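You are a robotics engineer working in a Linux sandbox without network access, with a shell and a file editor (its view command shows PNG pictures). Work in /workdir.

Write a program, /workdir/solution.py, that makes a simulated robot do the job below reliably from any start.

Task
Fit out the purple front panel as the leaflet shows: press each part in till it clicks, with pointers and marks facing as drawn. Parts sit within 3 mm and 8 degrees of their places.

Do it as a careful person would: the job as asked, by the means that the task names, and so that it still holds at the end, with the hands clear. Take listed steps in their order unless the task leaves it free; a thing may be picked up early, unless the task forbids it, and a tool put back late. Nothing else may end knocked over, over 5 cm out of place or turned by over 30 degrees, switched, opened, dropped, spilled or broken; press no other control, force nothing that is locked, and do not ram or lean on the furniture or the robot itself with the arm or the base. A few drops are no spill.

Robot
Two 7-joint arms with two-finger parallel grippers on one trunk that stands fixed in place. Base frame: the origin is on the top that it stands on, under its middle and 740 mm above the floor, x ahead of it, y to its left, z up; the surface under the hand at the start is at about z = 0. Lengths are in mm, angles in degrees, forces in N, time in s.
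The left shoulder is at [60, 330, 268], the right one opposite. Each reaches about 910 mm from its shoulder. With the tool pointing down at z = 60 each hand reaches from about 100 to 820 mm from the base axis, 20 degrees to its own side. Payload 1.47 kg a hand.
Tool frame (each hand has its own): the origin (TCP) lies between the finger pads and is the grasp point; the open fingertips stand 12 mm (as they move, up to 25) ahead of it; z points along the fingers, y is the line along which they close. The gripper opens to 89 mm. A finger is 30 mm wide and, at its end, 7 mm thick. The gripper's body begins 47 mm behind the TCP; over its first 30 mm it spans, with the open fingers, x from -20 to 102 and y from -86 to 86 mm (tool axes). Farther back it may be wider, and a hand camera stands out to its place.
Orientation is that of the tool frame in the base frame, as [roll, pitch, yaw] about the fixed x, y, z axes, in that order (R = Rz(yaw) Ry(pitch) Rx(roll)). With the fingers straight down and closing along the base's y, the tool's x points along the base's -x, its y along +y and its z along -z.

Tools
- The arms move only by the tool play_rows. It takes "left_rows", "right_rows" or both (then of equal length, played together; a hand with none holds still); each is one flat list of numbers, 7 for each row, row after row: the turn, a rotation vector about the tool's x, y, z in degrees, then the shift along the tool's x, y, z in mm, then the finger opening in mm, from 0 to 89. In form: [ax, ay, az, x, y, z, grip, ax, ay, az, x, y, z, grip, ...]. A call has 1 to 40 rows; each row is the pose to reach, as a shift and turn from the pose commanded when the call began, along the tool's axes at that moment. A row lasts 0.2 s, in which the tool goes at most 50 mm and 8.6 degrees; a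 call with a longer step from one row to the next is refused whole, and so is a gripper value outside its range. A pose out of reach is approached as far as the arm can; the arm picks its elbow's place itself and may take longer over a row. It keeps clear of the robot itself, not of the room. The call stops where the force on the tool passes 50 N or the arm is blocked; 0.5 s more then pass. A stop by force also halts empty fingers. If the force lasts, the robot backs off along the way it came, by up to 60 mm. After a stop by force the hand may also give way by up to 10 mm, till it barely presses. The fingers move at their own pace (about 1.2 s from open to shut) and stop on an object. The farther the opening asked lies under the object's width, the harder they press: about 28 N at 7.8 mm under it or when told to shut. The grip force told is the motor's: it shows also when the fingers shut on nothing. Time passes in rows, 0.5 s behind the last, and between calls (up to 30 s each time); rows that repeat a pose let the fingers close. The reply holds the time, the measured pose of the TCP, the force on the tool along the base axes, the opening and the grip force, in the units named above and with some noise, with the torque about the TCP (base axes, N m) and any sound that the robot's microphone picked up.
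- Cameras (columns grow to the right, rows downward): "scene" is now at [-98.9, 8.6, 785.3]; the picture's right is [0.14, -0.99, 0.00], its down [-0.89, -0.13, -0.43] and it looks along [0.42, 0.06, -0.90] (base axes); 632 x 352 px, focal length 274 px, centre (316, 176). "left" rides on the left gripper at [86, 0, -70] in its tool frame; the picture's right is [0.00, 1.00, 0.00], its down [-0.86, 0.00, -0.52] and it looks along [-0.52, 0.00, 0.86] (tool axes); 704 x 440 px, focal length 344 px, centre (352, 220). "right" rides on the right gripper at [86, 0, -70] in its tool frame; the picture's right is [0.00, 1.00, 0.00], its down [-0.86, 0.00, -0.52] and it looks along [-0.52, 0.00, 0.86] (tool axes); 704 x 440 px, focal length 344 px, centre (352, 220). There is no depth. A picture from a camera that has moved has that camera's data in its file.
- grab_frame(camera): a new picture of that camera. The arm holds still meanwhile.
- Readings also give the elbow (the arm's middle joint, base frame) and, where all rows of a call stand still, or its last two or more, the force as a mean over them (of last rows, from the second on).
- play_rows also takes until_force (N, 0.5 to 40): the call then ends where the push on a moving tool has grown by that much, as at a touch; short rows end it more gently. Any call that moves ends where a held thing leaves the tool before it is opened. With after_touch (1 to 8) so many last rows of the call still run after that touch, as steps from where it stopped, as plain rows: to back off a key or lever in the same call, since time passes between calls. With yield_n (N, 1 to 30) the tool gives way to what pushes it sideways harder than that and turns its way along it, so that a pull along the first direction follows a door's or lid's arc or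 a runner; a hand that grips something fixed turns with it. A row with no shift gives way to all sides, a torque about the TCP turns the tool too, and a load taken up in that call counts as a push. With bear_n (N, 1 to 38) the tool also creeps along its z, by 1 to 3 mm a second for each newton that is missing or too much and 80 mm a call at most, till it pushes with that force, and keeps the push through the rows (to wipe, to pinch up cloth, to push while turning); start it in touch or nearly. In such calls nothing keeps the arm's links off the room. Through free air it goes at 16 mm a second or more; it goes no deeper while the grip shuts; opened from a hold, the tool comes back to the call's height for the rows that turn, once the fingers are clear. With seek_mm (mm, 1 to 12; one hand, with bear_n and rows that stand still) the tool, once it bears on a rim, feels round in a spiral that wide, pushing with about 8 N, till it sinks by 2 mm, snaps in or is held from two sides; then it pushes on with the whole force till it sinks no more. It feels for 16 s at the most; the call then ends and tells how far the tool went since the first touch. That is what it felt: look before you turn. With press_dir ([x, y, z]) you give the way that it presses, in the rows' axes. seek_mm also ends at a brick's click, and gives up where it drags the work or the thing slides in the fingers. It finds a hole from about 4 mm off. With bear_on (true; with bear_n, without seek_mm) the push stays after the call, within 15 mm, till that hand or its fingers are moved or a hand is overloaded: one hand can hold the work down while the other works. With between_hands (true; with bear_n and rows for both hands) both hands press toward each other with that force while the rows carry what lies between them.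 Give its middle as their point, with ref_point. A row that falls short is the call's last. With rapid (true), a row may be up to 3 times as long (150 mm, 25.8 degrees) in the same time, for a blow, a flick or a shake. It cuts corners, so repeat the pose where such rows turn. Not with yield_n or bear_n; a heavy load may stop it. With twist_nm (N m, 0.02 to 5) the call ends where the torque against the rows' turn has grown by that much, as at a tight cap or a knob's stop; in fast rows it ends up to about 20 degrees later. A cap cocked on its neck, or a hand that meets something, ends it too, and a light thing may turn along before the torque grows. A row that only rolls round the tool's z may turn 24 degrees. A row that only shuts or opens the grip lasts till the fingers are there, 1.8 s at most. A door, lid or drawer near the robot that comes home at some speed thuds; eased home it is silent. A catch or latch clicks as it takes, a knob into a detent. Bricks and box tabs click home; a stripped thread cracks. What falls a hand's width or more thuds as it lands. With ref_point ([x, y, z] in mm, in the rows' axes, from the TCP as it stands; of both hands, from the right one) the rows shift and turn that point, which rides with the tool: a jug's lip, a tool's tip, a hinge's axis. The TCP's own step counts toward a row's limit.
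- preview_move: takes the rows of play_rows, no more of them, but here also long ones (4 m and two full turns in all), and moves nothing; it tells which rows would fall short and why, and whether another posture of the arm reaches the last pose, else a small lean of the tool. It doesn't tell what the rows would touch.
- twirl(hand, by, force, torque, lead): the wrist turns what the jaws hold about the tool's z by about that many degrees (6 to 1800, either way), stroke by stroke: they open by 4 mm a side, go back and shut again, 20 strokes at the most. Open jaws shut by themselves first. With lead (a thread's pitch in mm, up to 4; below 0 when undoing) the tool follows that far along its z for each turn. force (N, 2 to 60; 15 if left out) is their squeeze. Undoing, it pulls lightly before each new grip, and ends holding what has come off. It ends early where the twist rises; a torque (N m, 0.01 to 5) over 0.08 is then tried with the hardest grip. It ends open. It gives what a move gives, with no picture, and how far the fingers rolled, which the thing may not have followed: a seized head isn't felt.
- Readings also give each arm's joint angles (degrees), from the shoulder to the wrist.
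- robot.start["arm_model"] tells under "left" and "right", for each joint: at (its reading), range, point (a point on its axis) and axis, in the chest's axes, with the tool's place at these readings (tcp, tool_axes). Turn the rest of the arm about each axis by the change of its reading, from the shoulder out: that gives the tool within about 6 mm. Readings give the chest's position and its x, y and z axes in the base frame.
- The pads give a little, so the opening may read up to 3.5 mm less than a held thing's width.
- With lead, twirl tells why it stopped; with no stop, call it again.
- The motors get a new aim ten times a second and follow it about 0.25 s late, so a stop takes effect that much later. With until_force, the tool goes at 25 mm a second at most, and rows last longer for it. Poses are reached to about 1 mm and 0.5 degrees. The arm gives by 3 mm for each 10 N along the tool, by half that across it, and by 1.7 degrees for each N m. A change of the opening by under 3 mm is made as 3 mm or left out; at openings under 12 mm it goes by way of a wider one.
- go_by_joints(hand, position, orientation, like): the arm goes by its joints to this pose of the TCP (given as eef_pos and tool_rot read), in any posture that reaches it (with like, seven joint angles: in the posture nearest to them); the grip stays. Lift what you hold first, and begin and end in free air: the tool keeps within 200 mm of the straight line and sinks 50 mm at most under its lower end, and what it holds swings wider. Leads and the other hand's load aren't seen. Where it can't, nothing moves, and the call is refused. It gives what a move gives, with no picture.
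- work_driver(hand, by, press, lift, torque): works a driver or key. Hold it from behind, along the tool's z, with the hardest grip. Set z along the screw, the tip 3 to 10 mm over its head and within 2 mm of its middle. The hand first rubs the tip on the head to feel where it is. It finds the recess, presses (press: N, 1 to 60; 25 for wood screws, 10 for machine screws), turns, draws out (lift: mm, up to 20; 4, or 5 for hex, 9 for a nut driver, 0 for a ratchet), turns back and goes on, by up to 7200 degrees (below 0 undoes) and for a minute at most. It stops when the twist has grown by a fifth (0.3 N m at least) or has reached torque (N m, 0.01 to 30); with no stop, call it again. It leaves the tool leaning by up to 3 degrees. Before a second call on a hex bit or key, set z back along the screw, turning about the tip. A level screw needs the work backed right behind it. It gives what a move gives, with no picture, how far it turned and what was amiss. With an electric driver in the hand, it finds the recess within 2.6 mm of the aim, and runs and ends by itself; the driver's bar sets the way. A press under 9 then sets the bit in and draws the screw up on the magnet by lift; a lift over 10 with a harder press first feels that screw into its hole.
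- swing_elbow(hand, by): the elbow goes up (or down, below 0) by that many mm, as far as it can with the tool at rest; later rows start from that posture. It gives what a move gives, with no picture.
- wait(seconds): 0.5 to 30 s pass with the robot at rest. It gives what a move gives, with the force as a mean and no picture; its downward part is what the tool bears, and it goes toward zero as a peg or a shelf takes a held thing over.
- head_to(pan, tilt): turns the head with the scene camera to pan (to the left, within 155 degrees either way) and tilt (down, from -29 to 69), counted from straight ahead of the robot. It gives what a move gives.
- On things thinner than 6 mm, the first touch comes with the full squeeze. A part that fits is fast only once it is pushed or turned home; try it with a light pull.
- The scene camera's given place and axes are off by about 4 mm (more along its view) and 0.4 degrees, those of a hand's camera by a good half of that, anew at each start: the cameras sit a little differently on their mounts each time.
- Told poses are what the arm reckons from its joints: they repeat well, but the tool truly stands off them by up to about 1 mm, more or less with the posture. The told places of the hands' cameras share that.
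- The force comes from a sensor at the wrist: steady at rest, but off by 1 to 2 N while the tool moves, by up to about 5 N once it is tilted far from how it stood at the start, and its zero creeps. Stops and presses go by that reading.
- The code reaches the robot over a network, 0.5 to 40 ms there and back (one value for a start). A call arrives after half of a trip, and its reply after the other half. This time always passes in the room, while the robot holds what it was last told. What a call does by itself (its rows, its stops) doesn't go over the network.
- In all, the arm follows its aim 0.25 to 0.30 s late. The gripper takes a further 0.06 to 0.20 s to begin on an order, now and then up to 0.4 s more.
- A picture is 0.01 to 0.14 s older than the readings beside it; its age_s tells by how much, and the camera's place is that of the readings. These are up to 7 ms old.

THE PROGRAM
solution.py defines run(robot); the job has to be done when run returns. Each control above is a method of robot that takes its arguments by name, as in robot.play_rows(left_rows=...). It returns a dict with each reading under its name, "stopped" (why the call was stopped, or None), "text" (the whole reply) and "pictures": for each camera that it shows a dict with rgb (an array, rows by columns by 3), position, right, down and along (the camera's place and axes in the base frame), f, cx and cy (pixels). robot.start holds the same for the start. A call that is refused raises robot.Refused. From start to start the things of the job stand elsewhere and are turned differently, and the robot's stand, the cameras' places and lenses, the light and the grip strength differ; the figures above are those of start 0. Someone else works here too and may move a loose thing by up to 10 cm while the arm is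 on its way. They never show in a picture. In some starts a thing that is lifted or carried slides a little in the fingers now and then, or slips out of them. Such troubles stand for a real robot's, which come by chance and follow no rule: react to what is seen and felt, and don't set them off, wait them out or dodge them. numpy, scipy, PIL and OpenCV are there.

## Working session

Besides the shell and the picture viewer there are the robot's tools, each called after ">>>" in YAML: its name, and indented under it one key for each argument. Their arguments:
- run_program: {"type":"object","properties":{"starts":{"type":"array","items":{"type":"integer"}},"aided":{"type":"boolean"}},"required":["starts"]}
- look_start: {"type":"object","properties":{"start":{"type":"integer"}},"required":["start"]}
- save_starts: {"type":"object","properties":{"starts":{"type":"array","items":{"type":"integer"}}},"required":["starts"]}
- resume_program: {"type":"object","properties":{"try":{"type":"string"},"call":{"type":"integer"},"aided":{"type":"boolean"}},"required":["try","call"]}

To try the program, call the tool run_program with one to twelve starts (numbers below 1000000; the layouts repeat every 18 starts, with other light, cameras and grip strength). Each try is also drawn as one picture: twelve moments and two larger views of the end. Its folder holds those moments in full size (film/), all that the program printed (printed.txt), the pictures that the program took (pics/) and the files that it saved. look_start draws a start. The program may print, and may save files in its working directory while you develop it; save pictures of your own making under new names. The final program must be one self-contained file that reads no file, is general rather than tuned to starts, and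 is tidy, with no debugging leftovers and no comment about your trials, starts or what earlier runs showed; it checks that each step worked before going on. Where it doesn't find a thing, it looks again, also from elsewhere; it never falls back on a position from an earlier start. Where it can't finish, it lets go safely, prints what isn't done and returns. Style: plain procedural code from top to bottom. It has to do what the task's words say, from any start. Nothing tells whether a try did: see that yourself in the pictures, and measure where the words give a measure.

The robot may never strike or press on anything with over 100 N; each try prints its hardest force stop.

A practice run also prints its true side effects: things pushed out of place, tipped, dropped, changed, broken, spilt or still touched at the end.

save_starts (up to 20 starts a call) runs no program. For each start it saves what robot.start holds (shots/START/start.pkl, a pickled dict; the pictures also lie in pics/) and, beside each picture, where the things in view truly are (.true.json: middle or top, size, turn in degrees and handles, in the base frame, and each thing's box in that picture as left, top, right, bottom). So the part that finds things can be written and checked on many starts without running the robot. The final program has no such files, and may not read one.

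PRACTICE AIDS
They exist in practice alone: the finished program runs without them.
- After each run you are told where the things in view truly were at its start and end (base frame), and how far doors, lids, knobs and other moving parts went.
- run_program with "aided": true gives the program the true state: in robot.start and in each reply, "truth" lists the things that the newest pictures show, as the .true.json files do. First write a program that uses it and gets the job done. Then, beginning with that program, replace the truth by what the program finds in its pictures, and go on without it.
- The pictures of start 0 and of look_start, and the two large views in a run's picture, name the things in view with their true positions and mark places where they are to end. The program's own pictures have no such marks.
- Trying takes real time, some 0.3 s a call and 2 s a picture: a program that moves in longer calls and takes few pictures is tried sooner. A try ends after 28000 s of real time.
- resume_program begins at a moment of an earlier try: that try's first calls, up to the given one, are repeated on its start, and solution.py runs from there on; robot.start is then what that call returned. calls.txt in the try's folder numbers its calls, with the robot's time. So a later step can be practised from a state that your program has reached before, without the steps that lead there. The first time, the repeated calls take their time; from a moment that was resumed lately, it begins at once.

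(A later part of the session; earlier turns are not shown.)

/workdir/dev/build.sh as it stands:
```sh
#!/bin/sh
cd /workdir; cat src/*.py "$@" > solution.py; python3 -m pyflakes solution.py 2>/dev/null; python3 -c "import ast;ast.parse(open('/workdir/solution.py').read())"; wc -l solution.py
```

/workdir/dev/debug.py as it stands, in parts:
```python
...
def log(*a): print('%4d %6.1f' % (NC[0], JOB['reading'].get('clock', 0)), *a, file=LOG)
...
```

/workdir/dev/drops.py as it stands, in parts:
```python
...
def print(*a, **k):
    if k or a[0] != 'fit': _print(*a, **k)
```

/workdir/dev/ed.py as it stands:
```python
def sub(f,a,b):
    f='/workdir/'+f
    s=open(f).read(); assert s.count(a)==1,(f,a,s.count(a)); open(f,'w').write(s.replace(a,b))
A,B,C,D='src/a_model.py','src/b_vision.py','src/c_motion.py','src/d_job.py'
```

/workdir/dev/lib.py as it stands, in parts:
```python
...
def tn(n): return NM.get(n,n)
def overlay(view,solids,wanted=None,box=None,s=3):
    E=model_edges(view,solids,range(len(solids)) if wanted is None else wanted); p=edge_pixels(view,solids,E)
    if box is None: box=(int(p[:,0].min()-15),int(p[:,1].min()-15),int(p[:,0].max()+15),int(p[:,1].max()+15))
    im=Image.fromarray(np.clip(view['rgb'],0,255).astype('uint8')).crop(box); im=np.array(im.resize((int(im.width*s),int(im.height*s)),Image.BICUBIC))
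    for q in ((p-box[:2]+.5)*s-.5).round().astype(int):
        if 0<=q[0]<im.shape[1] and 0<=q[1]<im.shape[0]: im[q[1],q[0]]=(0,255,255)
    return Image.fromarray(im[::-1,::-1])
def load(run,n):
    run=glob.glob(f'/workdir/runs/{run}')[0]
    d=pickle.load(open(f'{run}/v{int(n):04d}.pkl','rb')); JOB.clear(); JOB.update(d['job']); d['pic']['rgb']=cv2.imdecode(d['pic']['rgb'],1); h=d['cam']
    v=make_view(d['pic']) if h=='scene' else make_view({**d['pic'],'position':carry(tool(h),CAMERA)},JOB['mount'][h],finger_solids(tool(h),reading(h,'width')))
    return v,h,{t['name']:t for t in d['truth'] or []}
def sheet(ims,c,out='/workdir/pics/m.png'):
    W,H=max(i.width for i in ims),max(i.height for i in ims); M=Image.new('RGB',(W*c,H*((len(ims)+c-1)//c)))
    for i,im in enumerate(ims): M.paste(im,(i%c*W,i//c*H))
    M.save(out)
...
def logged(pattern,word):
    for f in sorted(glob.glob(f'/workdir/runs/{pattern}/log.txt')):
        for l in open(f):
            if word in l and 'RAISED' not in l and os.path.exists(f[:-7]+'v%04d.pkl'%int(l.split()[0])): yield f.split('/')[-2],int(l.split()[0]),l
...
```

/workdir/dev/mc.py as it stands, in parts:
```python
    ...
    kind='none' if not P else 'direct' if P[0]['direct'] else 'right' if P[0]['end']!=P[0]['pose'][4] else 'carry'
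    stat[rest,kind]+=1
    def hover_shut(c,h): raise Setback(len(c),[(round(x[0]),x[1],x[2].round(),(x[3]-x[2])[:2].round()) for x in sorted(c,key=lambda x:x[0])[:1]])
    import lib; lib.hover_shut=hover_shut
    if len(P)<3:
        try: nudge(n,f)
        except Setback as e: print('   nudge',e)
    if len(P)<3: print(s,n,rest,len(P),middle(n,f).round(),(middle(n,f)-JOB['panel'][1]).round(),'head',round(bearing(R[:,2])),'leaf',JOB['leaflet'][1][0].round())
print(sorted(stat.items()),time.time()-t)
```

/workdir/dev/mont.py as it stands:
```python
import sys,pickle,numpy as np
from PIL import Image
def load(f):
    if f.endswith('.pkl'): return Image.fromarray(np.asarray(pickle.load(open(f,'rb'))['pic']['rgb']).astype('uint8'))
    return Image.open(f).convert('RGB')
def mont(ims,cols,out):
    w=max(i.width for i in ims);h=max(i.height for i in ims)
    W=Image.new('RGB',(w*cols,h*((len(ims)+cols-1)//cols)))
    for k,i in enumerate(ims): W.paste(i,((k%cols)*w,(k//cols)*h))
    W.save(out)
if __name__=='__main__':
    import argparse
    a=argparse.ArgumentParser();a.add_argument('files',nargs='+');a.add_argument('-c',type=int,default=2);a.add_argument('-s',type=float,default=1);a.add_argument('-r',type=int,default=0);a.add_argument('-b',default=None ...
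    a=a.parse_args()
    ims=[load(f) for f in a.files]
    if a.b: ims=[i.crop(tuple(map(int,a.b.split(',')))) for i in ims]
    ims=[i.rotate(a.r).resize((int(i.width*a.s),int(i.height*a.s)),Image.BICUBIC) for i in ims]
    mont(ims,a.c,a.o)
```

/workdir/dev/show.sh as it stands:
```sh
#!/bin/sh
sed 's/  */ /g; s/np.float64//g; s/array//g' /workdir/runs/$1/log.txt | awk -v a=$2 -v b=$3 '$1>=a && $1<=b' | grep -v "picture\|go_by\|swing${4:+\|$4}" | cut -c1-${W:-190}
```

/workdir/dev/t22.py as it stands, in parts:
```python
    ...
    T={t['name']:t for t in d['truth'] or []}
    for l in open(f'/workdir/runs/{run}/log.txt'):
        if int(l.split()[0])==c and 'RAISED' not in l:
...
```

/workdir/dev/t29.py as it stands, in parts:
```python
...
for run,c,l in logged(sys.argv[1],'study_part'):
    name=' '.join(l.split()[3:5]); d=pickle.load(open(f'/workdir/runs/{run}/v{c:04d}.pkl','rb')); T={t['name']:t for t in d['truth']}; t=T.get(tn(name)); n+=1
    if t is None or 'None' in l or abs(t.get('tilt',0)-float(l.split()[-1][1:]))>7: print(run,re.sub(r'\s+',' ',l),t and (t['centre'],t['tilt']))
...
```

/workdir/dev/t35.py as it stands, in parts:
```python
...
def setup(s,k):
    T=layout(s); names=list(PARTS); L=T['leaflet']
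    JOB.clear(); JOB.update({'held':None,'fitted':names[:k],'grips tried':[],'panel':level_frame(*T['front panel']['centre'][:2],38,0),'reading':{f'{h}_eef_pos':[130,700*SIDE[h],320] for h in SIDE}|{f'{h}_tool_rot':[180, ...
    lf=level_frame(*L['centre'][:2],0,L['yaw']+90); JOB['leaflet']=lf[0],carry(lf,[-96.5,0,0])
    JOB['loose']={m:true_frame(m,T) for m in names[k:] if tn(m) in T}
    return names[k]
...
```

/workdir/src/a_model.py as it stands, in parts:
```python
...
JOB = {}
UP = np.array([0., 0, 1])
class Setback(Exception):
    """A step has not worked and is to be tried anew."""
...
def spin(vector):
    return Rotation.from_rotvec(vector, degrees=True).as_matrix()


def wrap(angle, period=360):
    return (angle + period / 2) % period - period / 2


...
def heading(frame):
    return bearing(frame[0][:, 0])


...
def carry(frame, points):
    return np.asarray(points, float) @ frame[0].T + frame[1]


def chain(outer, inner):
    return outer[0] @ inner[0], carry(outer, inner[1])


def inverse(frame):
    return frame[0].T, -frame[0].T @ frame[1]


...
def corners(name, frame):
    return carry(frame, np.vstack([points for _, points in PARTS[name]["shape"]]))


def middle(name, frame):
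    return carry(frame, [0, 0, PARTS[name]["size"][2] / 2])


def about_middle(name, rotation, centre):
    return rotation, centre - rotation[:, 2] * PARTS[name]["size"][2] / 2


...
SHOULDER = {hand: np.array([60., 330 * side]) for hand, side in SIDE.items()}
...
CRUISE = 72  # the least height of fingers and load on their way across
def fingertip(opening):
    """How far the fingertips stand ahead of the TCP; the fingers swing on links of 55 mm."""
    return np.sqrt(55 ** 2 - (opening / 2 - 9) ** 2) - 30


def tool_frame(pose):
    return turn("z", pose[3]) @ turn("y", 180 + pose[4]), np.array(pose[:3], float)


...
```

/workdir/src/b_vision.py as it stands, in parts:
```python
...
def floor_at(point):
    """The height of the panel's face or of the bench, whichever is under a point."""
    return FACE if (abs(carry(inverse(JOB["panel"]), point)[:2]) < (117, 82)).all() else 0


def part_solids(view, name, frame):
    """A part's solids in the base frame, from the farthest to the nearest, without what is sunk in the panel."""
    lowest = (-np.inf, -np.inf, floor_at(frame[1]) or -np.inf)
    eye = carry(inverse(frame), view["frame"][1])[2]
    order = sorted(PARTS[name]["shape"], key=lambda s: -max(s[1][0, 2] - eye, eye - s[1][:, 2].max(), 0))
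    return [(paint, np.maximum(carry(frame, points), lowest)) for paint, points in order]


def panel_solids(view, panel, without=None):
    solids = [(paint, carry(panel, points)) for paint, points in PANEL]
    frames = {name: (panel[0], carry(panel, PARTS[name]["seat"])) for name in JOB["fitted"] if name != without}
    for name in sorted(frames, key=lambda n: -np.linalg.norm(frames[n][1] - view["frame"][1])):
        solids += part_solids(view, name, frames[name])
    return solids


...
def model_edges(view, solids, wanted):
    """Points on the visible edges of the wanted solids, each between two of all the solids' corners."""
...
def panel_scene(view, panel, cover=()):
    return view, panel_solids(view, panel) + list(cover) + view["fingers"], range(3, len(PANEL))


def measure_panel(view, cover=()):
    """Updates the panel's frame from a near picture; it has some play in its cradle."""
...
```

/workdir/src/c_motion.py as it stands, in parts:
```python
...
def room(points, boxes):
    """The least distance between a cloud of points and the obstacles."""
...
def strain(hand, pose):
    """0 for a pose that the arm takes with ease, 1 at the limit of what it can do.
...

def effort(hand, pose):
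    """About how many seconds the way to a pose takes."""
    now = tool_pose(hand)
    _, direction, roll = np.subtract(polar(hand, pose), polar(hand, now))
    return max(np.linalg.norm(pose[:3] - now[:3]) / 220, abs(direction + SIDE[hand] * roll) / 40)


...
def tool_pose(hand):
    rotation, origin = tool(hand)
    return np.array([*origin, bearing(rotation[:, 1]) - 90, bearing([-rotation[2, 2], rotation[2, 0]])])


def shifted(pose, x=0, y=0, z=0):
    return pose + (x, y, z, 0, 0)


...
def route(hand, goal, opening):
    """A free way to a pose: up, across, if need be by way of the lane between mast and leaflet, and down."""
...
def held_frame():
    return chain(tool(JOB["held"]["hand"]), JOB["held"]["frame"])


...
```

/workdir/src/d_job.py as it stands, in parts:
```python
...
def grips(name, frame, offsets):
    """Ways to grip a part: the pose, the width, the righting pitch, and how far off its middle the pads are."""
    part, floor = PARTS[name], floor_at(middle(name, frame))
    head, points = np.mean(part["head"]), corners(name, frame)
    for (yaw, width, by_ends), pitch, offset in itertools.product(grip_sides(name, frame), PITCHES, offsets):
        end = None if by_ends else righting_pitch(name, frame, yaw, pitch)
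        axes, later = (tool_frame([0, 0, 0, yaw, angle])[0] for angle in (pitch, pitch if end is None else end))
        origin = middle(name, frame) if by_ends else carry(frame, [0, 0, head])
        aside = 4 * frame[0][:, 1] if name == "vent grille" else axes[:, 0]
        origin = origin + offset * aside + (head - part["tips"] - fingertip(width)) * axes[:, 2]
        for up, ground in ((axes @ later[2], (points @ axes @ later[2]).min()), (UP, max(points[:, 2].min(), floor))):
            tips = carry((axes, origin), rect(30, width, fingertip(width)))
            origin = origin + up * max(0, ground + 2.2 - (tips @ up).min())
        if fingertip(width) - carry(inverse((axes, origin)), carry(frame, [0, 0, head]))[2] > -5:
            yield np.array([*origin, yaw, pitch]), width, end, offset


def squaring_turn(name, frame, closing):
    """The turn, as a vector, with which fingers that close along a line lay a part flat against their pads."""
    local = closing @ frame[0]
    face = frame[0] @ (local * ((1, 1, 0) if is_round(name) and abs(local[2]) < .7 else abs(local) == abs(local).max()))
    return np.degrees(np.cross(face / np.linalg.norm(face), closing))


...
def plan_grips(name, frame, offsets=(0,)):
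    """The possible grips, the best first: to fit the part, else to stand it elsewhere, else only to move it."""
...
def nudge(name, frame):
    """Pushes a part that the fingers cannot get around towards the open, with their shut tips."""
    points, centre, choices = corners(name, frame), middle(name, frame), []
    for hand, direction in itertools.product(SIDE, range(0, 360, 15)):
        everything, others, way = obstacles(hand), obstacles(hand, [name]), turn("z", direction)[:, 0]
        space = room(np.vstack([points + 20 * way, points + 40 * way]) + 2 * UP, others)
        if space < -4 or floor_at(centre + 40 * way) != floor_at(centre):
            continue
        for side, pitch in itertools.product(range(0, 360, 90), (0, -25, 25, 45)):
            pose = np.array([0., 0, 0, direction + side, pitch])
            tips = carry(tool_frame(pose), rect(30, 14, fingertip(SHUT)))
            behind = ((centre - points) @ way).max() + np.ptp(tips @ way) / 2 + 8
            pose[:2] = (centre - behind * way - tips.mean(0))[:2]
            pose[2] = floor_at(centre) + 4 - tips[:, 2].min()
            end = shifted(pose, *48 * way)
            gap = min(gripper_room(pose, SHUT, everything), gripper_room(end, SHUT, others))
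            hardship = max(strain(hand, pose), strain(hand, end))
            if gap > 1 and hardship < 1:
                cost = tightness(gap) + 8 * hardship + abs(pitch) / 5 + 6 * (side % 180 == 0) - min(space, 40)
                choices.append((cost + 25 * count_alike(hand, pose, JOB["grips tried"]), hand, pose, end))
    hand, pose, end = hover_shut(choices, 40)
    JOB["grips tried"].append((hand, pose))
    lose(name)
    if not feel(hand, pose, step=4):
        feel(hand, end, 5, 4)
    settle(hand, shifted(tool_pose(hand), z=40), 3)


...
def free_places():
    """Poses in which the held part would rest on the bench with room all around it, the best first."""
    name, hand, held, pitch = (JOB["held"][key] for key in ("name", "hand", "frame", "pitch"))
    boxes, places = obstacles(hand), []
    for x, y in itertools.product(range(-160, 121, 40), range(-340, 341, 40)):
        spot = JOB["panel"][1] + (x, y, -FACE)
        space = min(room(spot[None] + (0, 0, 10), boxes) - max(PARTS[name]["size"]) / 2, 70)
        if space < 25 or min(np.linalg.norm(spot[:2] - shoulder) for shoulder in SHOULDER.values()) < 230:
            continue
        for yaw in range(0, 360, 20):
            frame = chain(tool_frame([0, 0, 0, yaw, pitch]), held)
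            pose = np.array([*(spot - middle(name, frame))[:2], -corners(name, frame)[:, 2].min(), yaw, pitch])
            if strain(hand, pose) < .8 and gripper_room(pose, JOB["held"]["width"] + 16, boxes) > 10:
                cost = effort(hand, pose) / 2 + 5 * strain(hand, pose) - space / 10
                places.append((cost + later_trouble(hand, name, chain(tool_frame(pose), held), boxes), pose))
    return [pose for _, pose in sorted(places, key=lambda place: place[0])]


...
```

```bash
cd /workdir/dev && cat > u.py <<'E'
from ed import *
sub(D,'''        origin = middle(name, frame) if by_ends else carry(frame, [0, 0, head])
        aside = 4 * frame[0][:, 1] if name == "vent grille" else axes[:, 0]
        origin = origin + offset * aside + (head - part["tips"] - fingertip(width)) * axes[:, 2]
''','''        aside = 4 * frame[0][:, 1] if name == "vent grille" else axes[:, 0]
        target = (middle(name, frame) if by_ends else carry(frame, [0, 0, head])) + offset * aside
        origin = target + (head - part["tips"] - fingertip(width)) * axes[:, 2]
''')
sub(D,'''        if fingertip(width) - carry(inverse((axes, origin)), carry(frame, [0, 0, head]))[2] > -5:
''','''        if (target - origin) @ axes[:, 2] < fingertip(width) + 5:
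''')
sub(D,'''        space = room(np.vstack([points + 20 * way, points + 40 * way]) + 2 * UP, others)
        if space < -4 or floor_at(centre + 40 * way) != floor_at(centre):
            continue
''','''        halfway, space = (room(points + step * way + 2 * UP, others) for step in (20, 40))
        if min(halfway, space) < -4 or floor_at(centre + 40 * way) != floor_at(centre):
            continue
        gain = min(space, 40) - 2 * under_shoulder(centre + 40 * way)
''')
sub(D,"6 * (side % 180 == 0) - min(space, 40)","6 * (side % 180 == 0) - gain")
sub(D,"        if space < 25 or min(np.linalg.norm(spot[:2] - shoulder) for shoulder in SHOULDER.values()) < 230:","        if space < 25 or under_shoulder(spot):")
sub(C,'''def effort(hand, pose):''','''def under_shoulder(point):
    """By how much a place is too near a shoulder to be reached from straight above."""
    return max(0, *(230 - np.linalg.norm(point[:2] - shoulder) for shoulder in SHOULDER.values()))


def effort(hand, pose):''')
E
python3 u.py;  python3 - <<'E' | sed 's/  */ /g; s/np.float64//g; s/array//g'
from t35 import *
import lib
n=setup(17,2); f=JOB['loose'][n]
print([(round(p['cost']),p['hand'][0],p['pose'].round(),round(strain(p['hand'],p['pose']),1)) for p in plan_grips(n,f,(0,-9,9))])
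def hover_shut(c,h): raise Setback(len(c),[(round(x[0]),x[1],x[2].round(),(x[3]-x[2])[:2].round()) for x in sorted(c,key=lambda x:x[0])[:4]])
lib.hover_shut=hover_shut
try: nudge(n,f)
except Setback as e: print(e)
E
python3 - <<'E'
s=open('/workdir/dev/mc.py').read()
s=s.replace("    stat[rest,kind]+=1\n","""    stat[rest,kind]+=1
    if P and not P[0]['direct']:
        p=P[0]; h=p['hand']; R,o=tool_frame(p['pose']); JOB['reading'][h+'_eef_pos']=o; JOB['reading'][h+'_tool_rot']=Rotation.from_matrix(R).as_euler('xyz',degrees=True)
        g=about_middle(n,spin(squaring_turn(n,f,R[:,1]))@f[0],middle(n,f))
        JOB['held']=dict(name=n,hand=h,width=p['width'],pitch=p['end'],frame=chain(inverse((R,o)),g)); F=free_places(); ok=0
        for i,q in enumerate(F[:40]):
            try: route(h,shifted(q,z=CRUISE),round(p['width'])); ok=1; break
            except OutOfReach: pass
        if len(F)<5 or not ok or i>5: print('PLACES',s,n,rest,h,p['pose'].round(),round(p['end']),len(F),ok,i)
        JOB['held']=None
""")
open('/workdir/dev/mc.py','w').write(s)
E
for i in 1 2; do OMP_NUM_THREADS=1 python3 mc.py $i 170 > /tmp/mc$i.txt 2>&1 & done; wait; cat /tmp/mc[12].txt | sed 's/  */ /g; s/np.str_//g; s/array//g'
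```

```text
[(59, 'l', ([192., 301., 30., 89., -27.]), (0.8)), (66, 'l', ([193., 354., 31., 89., 30.]), (0.7)), (66, 'l', ([191., 267., 30., 89., -20.]), (0.7)), (67, 'l', ([193., 353., 30., 269., -27.]), (0.9)), (71, 'r', ([191., 267., 30., 269., 20.]), (0.0)), (73, 'l', ([191., 264., 31., 269., 30.]), (0.8)), (76, 'l', ([191., 265., 30., 89., -27.]), (0.2))]
(54, [(118, 'left', ([146., 271., 32., 120., -25.]), ([42., 24.])), (125, 'left', ([149., 297., 32., 195., -25.]), ([46., 12.])), (127, 'left', ([152., 254., 32., 135., -25.]), ([34., 34.])), (128, 'right', ([171., 238., 32., 330., 45.]), ([24., 42.]))])
 nudge (61, [(11, 'left', ([ 310., -166., 66., 90., 0.]), ([ 0., 48.]))])
2 green lamp side 0 [ 310. -129. 48.] [ 65. -34. 10.] head -64 leaf 432.0
PLACES 5 small knob side left [ 262. -266. 30. -23. -10.] 68 224 1 14
 nudge (14, [(14, 'right', ([ 397., -119., 32., 270., 45.]), ([48., 0.]))])
9 yellow lamp side 0 [ 425. -102. 10.] [ 80. -107. -28.] head 58 leaf 521.0
[((('down'), 'right'), 63), ((('side'), 'carry'), 23), ((('side'), 'none'), 2), ((('side'), 'right'), 43), ((('up'), 'carry'), 3), ((('up'), 'direct'), 32)] 169.21005630493164
 nudge (14, [(12, 'left', ([ 248., -202., 28., 0., 0.]), ([48., 0.]))])
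3 red cap side 0 [ 282. -202. 10.] [ -63. -107. -28.] head -35 leaf 517.0
[((('down'), 'carry'), 1), ((('down'), 'right'), 46), ((('side'), 'carry'), 34), ((('side'), 'none'), 1), ((('side'), 'right'), 43), ((('up'), 'carry'), 1), ((('up'), 'direct'), 37)] 154.89789652824402
```

```bash
cd /workdir; dev/build.sh dev/debug.py
```

```text
1671 solution.py
```

>>> run_program:
  starts: [107,101,35,23]
  aided: true

```text
start 107: the program ran to its end; ended at 446 s after 362 calls; force stops 0; side effects: none; picture: runs/026_start107/film.png
truly, at the start (base frame, mm): black cable socket middle [364.0, -108.0, 16.0], turned -177.0 degrees; black dust cap middle [312.0, 312.0, 10.0], turned 171.0 degrees; red cable socket middle [285.0, -209.0, 16.0], turned 18.0 degrees; green pilot lamp middle [346.0, -267.0, 14.0], turned 142.0 degrees; large knob middle [403.0, 317.0, 9.0], turned 166.0 degrees; rocker switch middle [265.0, -96.0, 15.0], turned -122.0 degrees; amp meter middle [247.0, 226.0, 12.0], turned 103.0 degrees; vent grille middle [192.0, 309.0, 8.0], turned 89.0 degrees; front panel middle [295.0, 55.0, 30.0], turned -90.0 degrees; leaflet middle [563.0, 32.0, 133.0], turned -91.0 degrees
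truly, at the end (base frame, mm): black cable socket middle [216.0, 95.0, 36.0], turned -146.0 degrees; black dust cap middle [216.0, 95.0, 53.0], turned 126.0 degrees; red cable socket middle [216.0, 15.0, 36.0], turned 63.0 degrees; red dust cap middle [217.0, 15.0, 53.0], turned -85.0 degrees; green pilot lamp middle [385.0, 47.0, 38.0], turned -172.0 degrees; yellow pilot lamp middle [385.0, 2.0, 38.0], turned -115.0 degrees; large knob middle [331.0, 102.0, 50.0], turned -90.0 degrees; small knob middle [331.0, 49.0, 50.0], turned -91.0 degrees; rocker switch middle [331.0, 2.0, 37.0], turned -90.0 degrees; amp meter middle [383.0, 100.0, 36.0], turned -90.0 degrees; vent grille middle [270.0, 55.0, 39.0], turned -90.0 degrees
fit vent grille - it needs another grip
fit amp meter - it faces another way than it seemed to
All parts have clicked into their places.

start 101: the program ran to its end; ended at 494 s after 379 calls; force stops 0; side effects: none; picture: runs/026_start101/film.png
truly, at the start (base frame, mm): black cable socket middle [166.0, -8.0, 16.0], turned 95.0 degrees; black dust cap middle [374.0, 353.0, 10.0], turned -42.0 degrees; red cable socket middle [259.0, 178.0, 16.0], turned -11.0 degrees; red dust cap middle [346.0, -140.0, 10.0], turned -154.0 degrees; green pilot lamp middle [175.0, -178.0, 14.0], turned -109.0 degrees; yellow pilot lamp middle [283.0, -192.0, 14.0], turned -50.0 degrees; large knob middle [457.0, 242.0, 9.0], turned 7.0 degrees; small knob middle [157.0, -232.0, 9.0], turned 73.0 degrees; rocker switch middle [413.0, -139.0, 15.0], turned 46.0 degrees; amp meter middle [117.0, 205.0, 12.0], turned -27.0 degrees; vent grille middle [364.0, 234.0, 8.0], turned 44.0 degrees; front panel middle [345.0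, 5.0, 30.0], turned -90.0 degrees; leaflet middle [614.0, -53.0, 133.0], turned -86.0 degrees; thermal switch middle [330.0, 550.0, 10.0], turned -90.0 degrees
truly, at the end (base frame, mm): black cable socket middle [266.0, 45.0, 36.0], turned 109.0 degrees; black dust cap middle [266.0, 45.0, 53.0], turned -102.0 degrees; red cable socket middle [266.0, -34.0, 36.0], turned -41.0 degrees; red dust cap middle [266.0, -34.0, 53.0], turned -139.0 degrees; large knob middle [381.0, 53.0, 50.0], turned -90.0 degrees; small knob middle [381.0, 0.0, 50.0], turned -90.0 degrees; rocker switch middle [380.0, -47.0, 37.0], turned -90.0 degrees; amp meter middle [433.0, 51.0, 36.0], turned -90.0 degrees; vent grille middle [320.0, 6.0, 39.0], turned -90.0 degrees
fit amp meter - it needs another grip
fit small knob - it needs another grip
All parts have clicked into their places.

start 35: the program ran to its end; ended at 677 s after 500 calls; force stops 0; side effects: none; picture: runs/026_start35/film.png
truly, at the start (base frame, mm): black cable socket middle [364.0, -108.0, 16.0], turned -177.0 degrees; black dust cap middle [312.0, 312.0, 10.0], turned 171.0 degrees; red cable socket middle [285.0, -209.0, 16.0], turned 18.0 degrees; red dust cap middle [215.0, -88.0, 10.0], turned -100.0 degrees; green pilot lamp middle [346.0, -267.0, 14.0], turned 142.0 degrees; yellow pilot lamp middle [160.0, -96.0, 14.0], turned -145.0 degrees; large knob middle [403.0, 317.0, 9.0], turned 166.0 degrees; small knob middle [153.0, -136.0, 9.0], turned -6.0 degrees; rocker switch middle [265.0, -96.0, 15.0], turned -122.0 degrees; amp meter middle [247.0, 226.0, 12.0], turned 103.0 degrees; vent grille middle [192.0, 309.0, 8.0], turned 89.0 degrees; leaflet middle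 [563.0, 32.0, 133.0], turned -91.0 degrees; front panel middle [295.0, 55.0, 30.0], turned -90.0 degrees
truly, at the end (base frame, mm): black cable socket middle [215.0, 96.0, 36.0], turned -147.0 degrees; black dust cap middle [216.0, 96.0, 54.0], turned 160.0 degrees; red cable socket middle [215.0, 16.0, 36.0], turned 47.0 degrees; red dust cap middle [215.0, 16.0, 53.0], turned -86.0 degrees; large knob middle [330.0, 103.0, 50.0], turned -90.0 degrees; small knob middle [330.0, 50.0, 50.0], turned -90.0 degrees; rocker switch middle [330.0, 3.0, 37.0], turned -90.0 degrees; amp meter middle [382.0, 101.0, 36.0], turned -90.0 degrees; vent grille middle [269.0, 56.0, 39.0], turned -90.0 degrees
fit vent grille - it needs another grip
fit vent grille - it does not go into its place
fit vent grille - the left arm did not get there (out of reach)
fit vent grille - it does not go into its place
fit black cap - it slipped out of the fingers
fit black cap - it needs another grip
fit black cap - it needs another grip
All parts have clicked into their places.

start 23: the program ran to its end; ended at 552 s after 417 calls; force stops 0; side effects: none; picture: runs/026_start23/film.png
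truly, at the start (base frame, mm): black cable socket middle [351.0, 282.0, 16.0], turned -49.0 degrees; red cable socket middle [355.0, -226.0, 16.0], turned -53.0 degrees; red dust cap middle [31.0, -152.0, 10.0], turned 106.0 degrees; green pilot lamp middle [281.0, -345.0, 14.0], turned 156.0 degrees; large knob middle [112.0, 2.0, 9.0], turned -46.0 degrees; small knob middle [240.0, -393.0, 9.0], turned -174.0 degrees; rocker switch middle [258.0, -208.0, 15.0], turned 164.0 degrees; amp meter middle [354.0, 192.0, 12.0], turned 16.0 degrees; vent grille middle [66.0, 199.0, 8.0], turned 47.0 degrees; front panel middle [295.0, -45.0, 30.0], turned -90.0 degrees; leaflet middle [576.0, -65.0, 133.0], turned -90.0 degrees
truly, at the end (base frame, mm): black cable socket middle [216.0, -4.0, 36.0], turned -109.0 degrees; red cable socket middle [216.0, -85.0, 36.0], turned -8.0 degrees; red dust cap middle [217.0, -85.0, 53.0], turned 136.0 degrees; large knob middle [331.0, 3.0, 50.0], turned -90.0 degrees; small knob middle [331.0, -50.0, 50.0], turned -90.0 degrees; rocker switch middle [331.0, -97.0, 37.0], turned -90.0 degrees; amp meter middle [383.0, 1.0, 36.0], turned -90.0 degrees; vent grille middle [270.0, -45.0, 39.0], turned -90.0 degrees; finned heatsink middle [265.0, 775.0, 33.0], turned -90.0 degrees
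fit vent grille - it needs another grip
fit vent grille - it does not go into its place
fit vent grille - it does not go into its place
fit vent grille - the left arm did not get there (out of reach)
All parts have clicked into their places.
```

```bash
cd /workdir; python3 dev/summ.py '026*'; W=175 dev/show.sh 026_start35 120 262 "find_parts\|measure_panel\|PREVIEW\|travel RAISED" | head -70
```

```text
026_start101 RS:g17 BS:g12 VG:t22 RS:St18 AM:re,St18 YL:g14 GL:g16 SK:re,g14 LK:g17 RC:g13 BC:g12 
026_start107 RS:g17 BS:g16 VG:ppppre,t19 RS:t16 AM:FACES@176,t17 YL:g16 GL:g13 SK:g14 LK:g18 RC:g13 BC:g13 
026_start23 RS:g11 BS:g12 VG:re,SNOGO@128,SNOGO@153,the left arm did not get there (out of reach)') @155,t18 RS:t16 AM:t17 YL:g15 GL:g15 SK:g15 LK:g19 RC:Sg0 BC:g13 
026_start35 RS:g21 BS:g12 VG:ppppre,SNOGO@134,the left arm did not get there (out of reach)') @136,SNOGO@160,St21 RS:t16 AM:t20 YL:g15 GL:g17 SK:g16 LK:g16 RC:g9 BC:SLIP@403,l91,re,l92,re,l1,g10 
 121 172.3 track_part vent grille [ 256.5 -205. 0.1] h170.5 l0
 124 178.0 play_ l 9 {'until_force': 4} [ 256.6 -204.7 28.7 80.4 0. ] F [-0.4 -0.1 -0.1] w 54.0 
 126 179.4 pick_up vent grille True [ 257. -204.5 0.1] h170.4 l0 in hand [-0.2 0.1 28.9] w 38.1 27.7
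 128 183.1 travel left [ 270.3 54.5 81.3 -269.5 -0.3] q [ 35. -8. 18. 153. 4. 35. -40.]
 129 183.1 aim_at_seat [ 271. 54.2 60.4 -269.9 0. ] panel [295.9 54.4 38.5] h0.1 l0 part [270.1 54.8 52.4] h-179.5 l0
 133 187.7 play_ l 10 {'until_force': 4} [ 270.2 54.3 66.3 -270. 0.1] F [-0.3 0. 0.8] w 38.1 TOUCH 
 134 204.9 play_ l 2 {'bear_n': 8, 'seek_mm': 4} [270.2 56.1 65.2 88.7 1. ] F [-3.3 -4.5 7.6] w 38.4 
 134 204.9 fit RAISED Setback('it does not go into its place')
 136 208.0 put_aside RAISED Setback('the left arm did not get there (out of reach)')
 136 208.0 fit RAISED Setback('the left arm did not get there (out of reach)')
 138 208.9 travel left [ 256.1 -205.5 101.3 -260. 0. ] q [ 50. 29. 22. 102. -13. 52. -2.]
 141 214.7 play_ l 18 {'until_force': 3} [ 255.4 -205.8 33.1 -260.1 0. ] F [-0.3 -0.3 0.5] w 38.4 TOUCH 
 143 216.9 put_aside
 143 216.9 plan_grips vent grille 25 [[(7.563463362828773), 'left', ([ 255.4, -205.6, 29.1, -260.1, 0. ]), 38, 54, True, (0.0)]]
 143 216.9 plan_grips vent grille 76 [[(7.563463362828773), 'left', ([ 255.4, -205.6, 29.1, -260.1, 0. ]), 38, 54, True, (0.0)]]
 145 218.1 travel left [ 254.8 -204.9 128.8 -260.1 -0.1] q [ 50. 27. 23. 101. -13. 55. -2.]
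 146 218.1 track_part vent grille [ 255.6 -206.7 0. ] h-169.6 l0
 148 220.7 track_part vent grille [ 255.6 -206.4 0. ] h-169.7 l0
 150 225.1 play_ l 9 {'until_force': 4} [ 256.1 -206.8 29.8 -259.6 -0. ] F [-0.3 -0.6 0.1] w 54.0 
 152 226.5 pick_up vent grille True [ 256. -206.2 0. ] h-169.6 l0 in hand [-0.7 0.1 29.8] w 38.1 27.5
 154 230.2 travel left [ 269.9 54.3 81.8 -269.7 -0.1] q [ 33. -8. 20. 153. 5. 35. -41.]
 155 230.2 aim_at_seat [ 270.7 54.5 61.1 -270. 0. ] panel [295.6 55.2 38.4] h-0.0 l0 part [269.8 55.1 52. ] h-179.7 l0
 159 234.7 play_ l 9 {'until_force': 4} [270.7 54.7 66.6 89.7 0. ] F [-0.5 0.1 0.8] w 38.1 TOUCH 
 160 251.9 play_ l 2 {'bear_n': 8, 'seek_mm': 4} [ 271. 54.8 66.2 -269.3 0.2] F [-1.7 -3.7 5.8] w 38.1 
 160 251.9 fit RAISED Setback('it does not go into its place')
 162 255.0 travel left [ 258.5 -203.7 96.9 80.9 0.1] q [ 48. 30. 25. 102. -15. 51. -20.]
 165 260.7 play_ l 18 {'until_force': 3} [ 255.7 -205.1 34.2 79.9 -0.1] F [-0.1 -0.2 0.7] w 38.1 TOUCH 
 167 262.9 put_aside
 167 262.9 plan_grips vent grille 26 [[(8.233746079985124), 'right', ([ 255.8, -204.3, 29.1, 259.9, 0. ]), 38, 54, True, (0.0)]]
 167 262.9 plan_grips vent grille 81 [[(8.233746079985124), 'right', ([ 255.8, -204.3, 29.1, 259.9, 0. ]), 38, 54, True, (0.0)]]
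 171 270.8 travel left [ 131.8 699.4 322.1 -220.2 -0.1] q [ -49. -23. -25. 122. -10. 79. -110.]
 176 281.9 travel right [ 255.7 -205.6 129.6 -99.9 -0. ] q [ 25. -44. 8. 170. 7. 54. -53.]
 177 281.9 track_part vent grille [ 256.4 -205. -0. ] h170.0 l0
 179 284.2 track_part vent grille [ 256.6 -203.8 -0. ] h170.0 l0
 182 288.7 play_ r 9 {'until_force': 4} [ 257. -203.1 29.3 -99.9 0. ] F [-0.3 0. 0.1] w 54.0 
 184 290.1 pick_up vent grille True [ 257.1 -203.8 -0.1] h170.1 l0 in hand [-0.6 0.2 29.5] w 38.1 28.2
 186 293.8 travel right [270.5 55.4 82.1 -90.2 0.2] q [ 35. 8. 26. 134. -6. 38. -24.]
 187 293.8 aim_at_seat [270.6 56. 60.5 -89.7 0. ] panel [295.8 55.6 38. ] h0.3 l0 part [270.8 54.9 52.6] h179.8 l0
 189 296.6 play_ r 9 {'until_force': 4} [270.7 56.1 65.5 -89.7 -0.4] F [-0.4 0.2 -0.2] w 38.1 TOUCH 
 190 314.0 play_ r 2 {'bear_n': 8, 'seek_mm': 4} [270. 55.8 62.1 -89.7 0.1] F [-1.4 1.6 7.2] w 38.1 
 196 319.8 travel right [270.5 56. 81.3 -89.5 -0.3] q [ 34. 9. 27. 134. -7. 38. -24.]
 197 321.8 play_ r 8 {'until_force': 4} [271.5 55.4 72.4 -89.5 0.2] F [-0.5 0.2 0.4] w 0.0 TOUCH 
 198 322.6 play_ r 1 [271.4 55.5 72.2 -89.6 0.3] F [-1.6 -2.1 10.1] w 0.0 
 199 323.3 play_ r 1 [271.5 55.5 72.1 -89.6 0.3] F [-0.9 -1.6 13.1] w 0.0 
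 200 324.1 play_ r 1 [271.5 55.4 72. -89.6 0.4] F [-0.6 -1.1 16.2] w 0.0 
 201 325.0 play_ r 1 [271.6 55. 71.3 -89.7 0.5] F [-0.6 -1.1 21.3] w 0.0 snap 
 202 325.8 play_ r 1 [271.8 55.1 71.5 -89.7 0.3] F [0. 0.4 0.8] w 0.0 
 202 325.8 push
 203 326.8 fit vent grille DONE real 477
 203 326.8 plan_grips rocker switch 50 [[(6.57962780013696), 'right', ([264.8, -94.4, 34.9, -31.7, 0. ]), 25, 41, True, (-0.0011547962394733232)]]
 206 330.8 travel right [265.3 -94.9 134.1 -31.5 0.4] q [ 36. -24. 14. 156. 8. 47. -106.]
 207 330.8 track_part rocker switch [265.7 -96.3 -0. ] h-31.5 l0
 209 332.9 track_part rocker switch [265.6 -96.5 -0. ] h-31.4 l0
 211 337.1 play_ r 10 {'until_force': 4} [265.6 -96. 35.1 -31.5 -0.2] F [0. 0.3 0.1] w 40.8 
 213 338.5 pick_up rocker switch True [265.9 -96.2 -0. ] h-31.5 l0 in hand [-0.3 0. 35. ] w 24.9 27.8
 215 341.0 travel right [332.3 2.1 87.5 0.1 0.1] q [ 37. 6. 14. 136. -2. 38. -128.]
 216 341.0 aim_at_seat [330.9 2. 56.7 0.4 0. ] panel [294.8 54.8 37.7] h0.4 l0 part [332.5 2.2 52.5] h0.1 l0
 218 344.3 play_ r 14 {'until_force': 4} [331.3 2. 67.5 0.6 -0.1] F [ 0.7 0.1 -0.7] w 24.9 TOUCH 
 223 348.7 travel right [317.7 1.1 91.2 0.5 -0.2] q [ 37. 4. 15. 138. -2. 39. -127.]
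 225 352.3 play_ r 12 {'until_force': 4} [317.9 2.2 74.6 0.5 -0.1] F [-0.4 0.2 0.7] w 0.0 TOUCH 
 226 353.1 play_ r 1 [317.8 2.1 74.3 0.4 -0.3] F [-0.2 -1.4 8.9] w 0.0 
 227 353.8 play_ r 1 [317.8 2. 74.1 0.4 -0.6] F [-0.1 -0.6 12. ] w 0.0 
 228 354.6 play_ r 1 [317.2 1.9 73. 0.4 -0.8] F [-1.2 -0.5 16.1] w 0.0 snap 
 229 355.4 play_ r 1 [316.4 1.6 73.2 0.4 0.1] F [0.2 0.2 0.4] w 0.0 
 229 355.4 push
 230 356.4 fit rocker switch DONE real 524
 230 356.4 plan_grips amp meter 33 [[(10.182888022817291), 'right', ([245.5, 224.4, 32.8, 12.8, 0. ]), 49, 65, True, (8.168201799739995e-05)]]
 230 356.4 plan_grips amp meter 101 [[(10.182888022817291), 'right', ([245.5, 224.4, 32.8, 12.8, 0. ]), 49, 65, True, (8.168201799739995e-05)]]
 233 360.3 travel right [245.6 224.5 133.3 12.8 0.1] q [ 52. 29. 23. 96. -13. 58. -113.]
 234 360.3 track_part amp meter [248.1 225.4 -0. ] h-166.8 l0
```

```bash
cd /workdir/dev; cat > t36.py <<'E'
from lib import *
import re
name=sys.argv[1]
for run,c,l in logged(sys.argv[2],'aim_at_seat'):
    d=pickle.load(open(f'/workdir/runs/{run}/v{c:04d}.pkl','rb'))
    if d['job']['held']['name']!=name: continue
    v,h,T=load(run,c); old=JOB['panel']; cover=[("unknown", corners(name, held_frame()))]
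    measure_panel(v,cover); E=model_edges(*panel_scene(v,JOB['panel'],cover))
    P=JOB['panel']; H=held_frame(); tp=T.get('front panel'); tg=T.get(tn(name))
    nxt=[re.sub(r'\s+',' ',x) for x in open(f'/workdir/runs/{run}/log.txt') if c<int(x.split()[0])<c+7]
    res='NOGO' if any('does not go' in x for x in nxt) else 'seek' if any('seek' in x for x in nxt) else ''
    if tp and tg: print(run[:3],run[9:],c,h[0],round(tool_pose(h)[3]),'n',len(E['share']),'panel err',(P[1]-tp['centre'])[:2].round(1),round(P[1][2],1),round(heading(P),1),tp['yaw']+90,'part err',(H[1]-tg['centre'])[:2].round(1),round(wrap(heading(H),180),1),wrap(tg['yaw']+90,180),'rel',((P[1]-tp['centre'])-(H[1]-tg['centre']))[:2].round(1),res)
E
python3 t36.py 'vent grille' '0[12][468]*'
```

```text
014 3 108 l -270 n 1698 panel err [-0.  -0.1] 39.1 0.0 0.0 part err [0.1 0.3] 0.2 0.0 rel [-0.2 -0.4] 
014 4 110 l -270 n 1646 panel err [-0.3  0.2] 37.9 0.3 0.0 part err [ 0.6 -0.9] 0.4 0.0 rel [-0.9  1.1] 
014 5 122 l -269 n 1655 panel err [0.6 0.4] 38.3 0.6 0.0 part err [ 0.1 -0. ] 0.6 0.0 rel [0.5 0.5] seek
014 6 106 l -270 n 1678 panel err [-0.5  0.3] 38.1 0.2 0.0 part err [-0.2 -0.3] 0.2 0.0 rel [-0.3  0.6] 
014 7 105 l -270 n 1698 panel err [ 0.4 -0.5] 38.1 0.1 0.0 part err [-0.3 -0.3] 0.2 0.0 rel [ 0.7 -0.2] 
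014 8 125 l -270 n 1657 panel err [ 0.6 -0. ] 37.5 0.4 0.0 part err [ 0.2 -0.4] 0.1 0.0 rel [0.3 0.4] 
016 10 134 l 90 n 1627 panel err [-0.1 -0.8] 38.1 -0.1 0.0 part err [-0.   0.3] -0.0 0.0 rel [-0.1 -1.1] 
016 11 122 l -270 n 1576 panel err [ 2.4 -0.7] 38.6 0.4 0.0 part err [ 0.7 -0.3] 0.1 0.0 rel [ 1.7 -0.4] seek
016 12 107 l -270 n 1643 panel err [ 0.6 -0.8] 38.1 -0.0 0.0 part err [ 0.4 -0.1] 0.4 0.0 rel [ 0.2 -0.6] 
016 13 109 l 90 n 1631 panel err [-1.3 -0.4] 37.9 -0.1 0.0 part err [-0.3  0.5] -0.3 0.0 rel [-1.  -0.9] 
016 14 102 r 90 n 1577 panel err [-0.2 -0.3] 37.9 -0.2 0.0 part err [-0.2  0.6] -0.2 0.0 rel [-0.  -0.9] 
016 15 133 l 90 n 1702 panel err [-0.5  0.5] 38.3 -0.0 0.0 part err [-0.2 -0.4] -0.1 0.0 rel [-0.3  0.8] 
016 16 113 l 90 n 1626 panel err [ 0.5 -0.3] 38.1 0.0 0.0 part err [0.4 0.4] -0.3 0.0 rel [ 0.1 -0.6] 
016 17 160 r -90 n 1441 panel err [ 0.8 -0.4] 38.4 0.2 0.0 part err [ 0.3 -0. ] 0.2 0.0 rel [ 0.5 -0.4] 
016 18 106 l 90 n 1654 panel err [-0.6  0.1] 37.9 -0.0 0.0 part err [-0.2 -0.5] -0.0 0.0 rel [-0.4  0.6] 
016 9 106 l 90 n 1627 panel err [-0.5  0.6] 37.7 -0.2 0.0 part err [0.3 0.6] -0.4 0.0 rel [-0.7 -0. ] 
018 19 212 l -270 n 2065 panel err [-0.3 -0.5] 38.0 0.0 0.0 part err [-0.2 -1.1] 0.2 0.0 rel [-0.1  0.5] 
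018 20 264 l -270 n 1689 panel err [-0.7 -0.4] 37.8 0.5 0.0 part err [-0.5  0.2] 0.2 0.0 rel [-0.1 -0.6] 
018 21 349 l 89 n 1553 panel err [0.3 0.3] 38.8 -0.4 0.0 part err [0.7 0.3] -0.9 -1.0 rel [-0.4 -0. ] 
018 22 263 l -90 n 1838 panel err [-0.2  0.7] 38.4 0.2 0.0 part err [-0.1  0.3] 0.3 0.0 rel [-0.1  0.4] 
026 101 104 l -270 n 1632 panel err [-0.2 -0.5] 38.0 0.2 0.0 part err [-0.2 -0.1] 0.3 0.0 rel [-0.1 -0.4] 
026 107 128 l 90 n 1636 panel err [ 0.1 -0. ] 38.0 0.4 0.0 part err [-0.6  0.3] -0.1 0.0 rel [ 0.7 -0.3] 
026 23 123 l 90 n 1594 panel err [ 0.  -0.3] 38.4 -0.1 0.0 part err [-0.2 -0.4] -0.4 0.0 rel [0.2 0.1] NOGO
026 23 148 l 90 n 1649 panel err [-0.4  0. ] 38.0 -0.1 0.0 part err [0.1 0.7] -0.2 0.0 rel [-0.5 -0.6] NOGO
026 23 176 l -270 n 1619 panel err [-0.  -0.4] 38.2 0.0 0.0 part err [0.2 0.6] -0.0 0.0 rel [-0.2 -0.9] 
026 35 129 l -269 n 1689 panel err [ 0.9 -0.6] 38.5 0.1 0.0 part err [ 0.1 -0.2] 0.5 1.0 rel [ 0.7 -0.5] NOGO
026 35 155 l -270 n 1683 panel err [0.6 0.2] 38.4 -0.0 0.0 part err [-0.2  0.1] 0.3 0.0 rel [0.8 0.1] NOGO
026 35 187 r -90 n 1475 panel err [ 0.8 -0.4] 38.0 0.3 0.0 part err [ 0.8 -0.1] -0.2 0.0 rel [ 0.1 -0.3] seek
```

```bash
cd /workdir/dev; python3 - <<'E'
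from lib import *
ims=[]
for run,c in [('026_start35',129),('026_start35',187)]:
    v,h,T=load(run,c); name='vent grille'; cover=[("unknown", corners(name, held_frame()))]; measure_panel(v,cover)
    S=panel_solids(v,JOB['panel'])+part_solids(v,name,held_frame())
    v['rgb']=255*(v['rgb'].clip(0)/255)**.6
    ims.append(overlay(v,S,None,(0,0,704,440),1.3))
sheet(ims,1)
E
```

```text
(no output)
```

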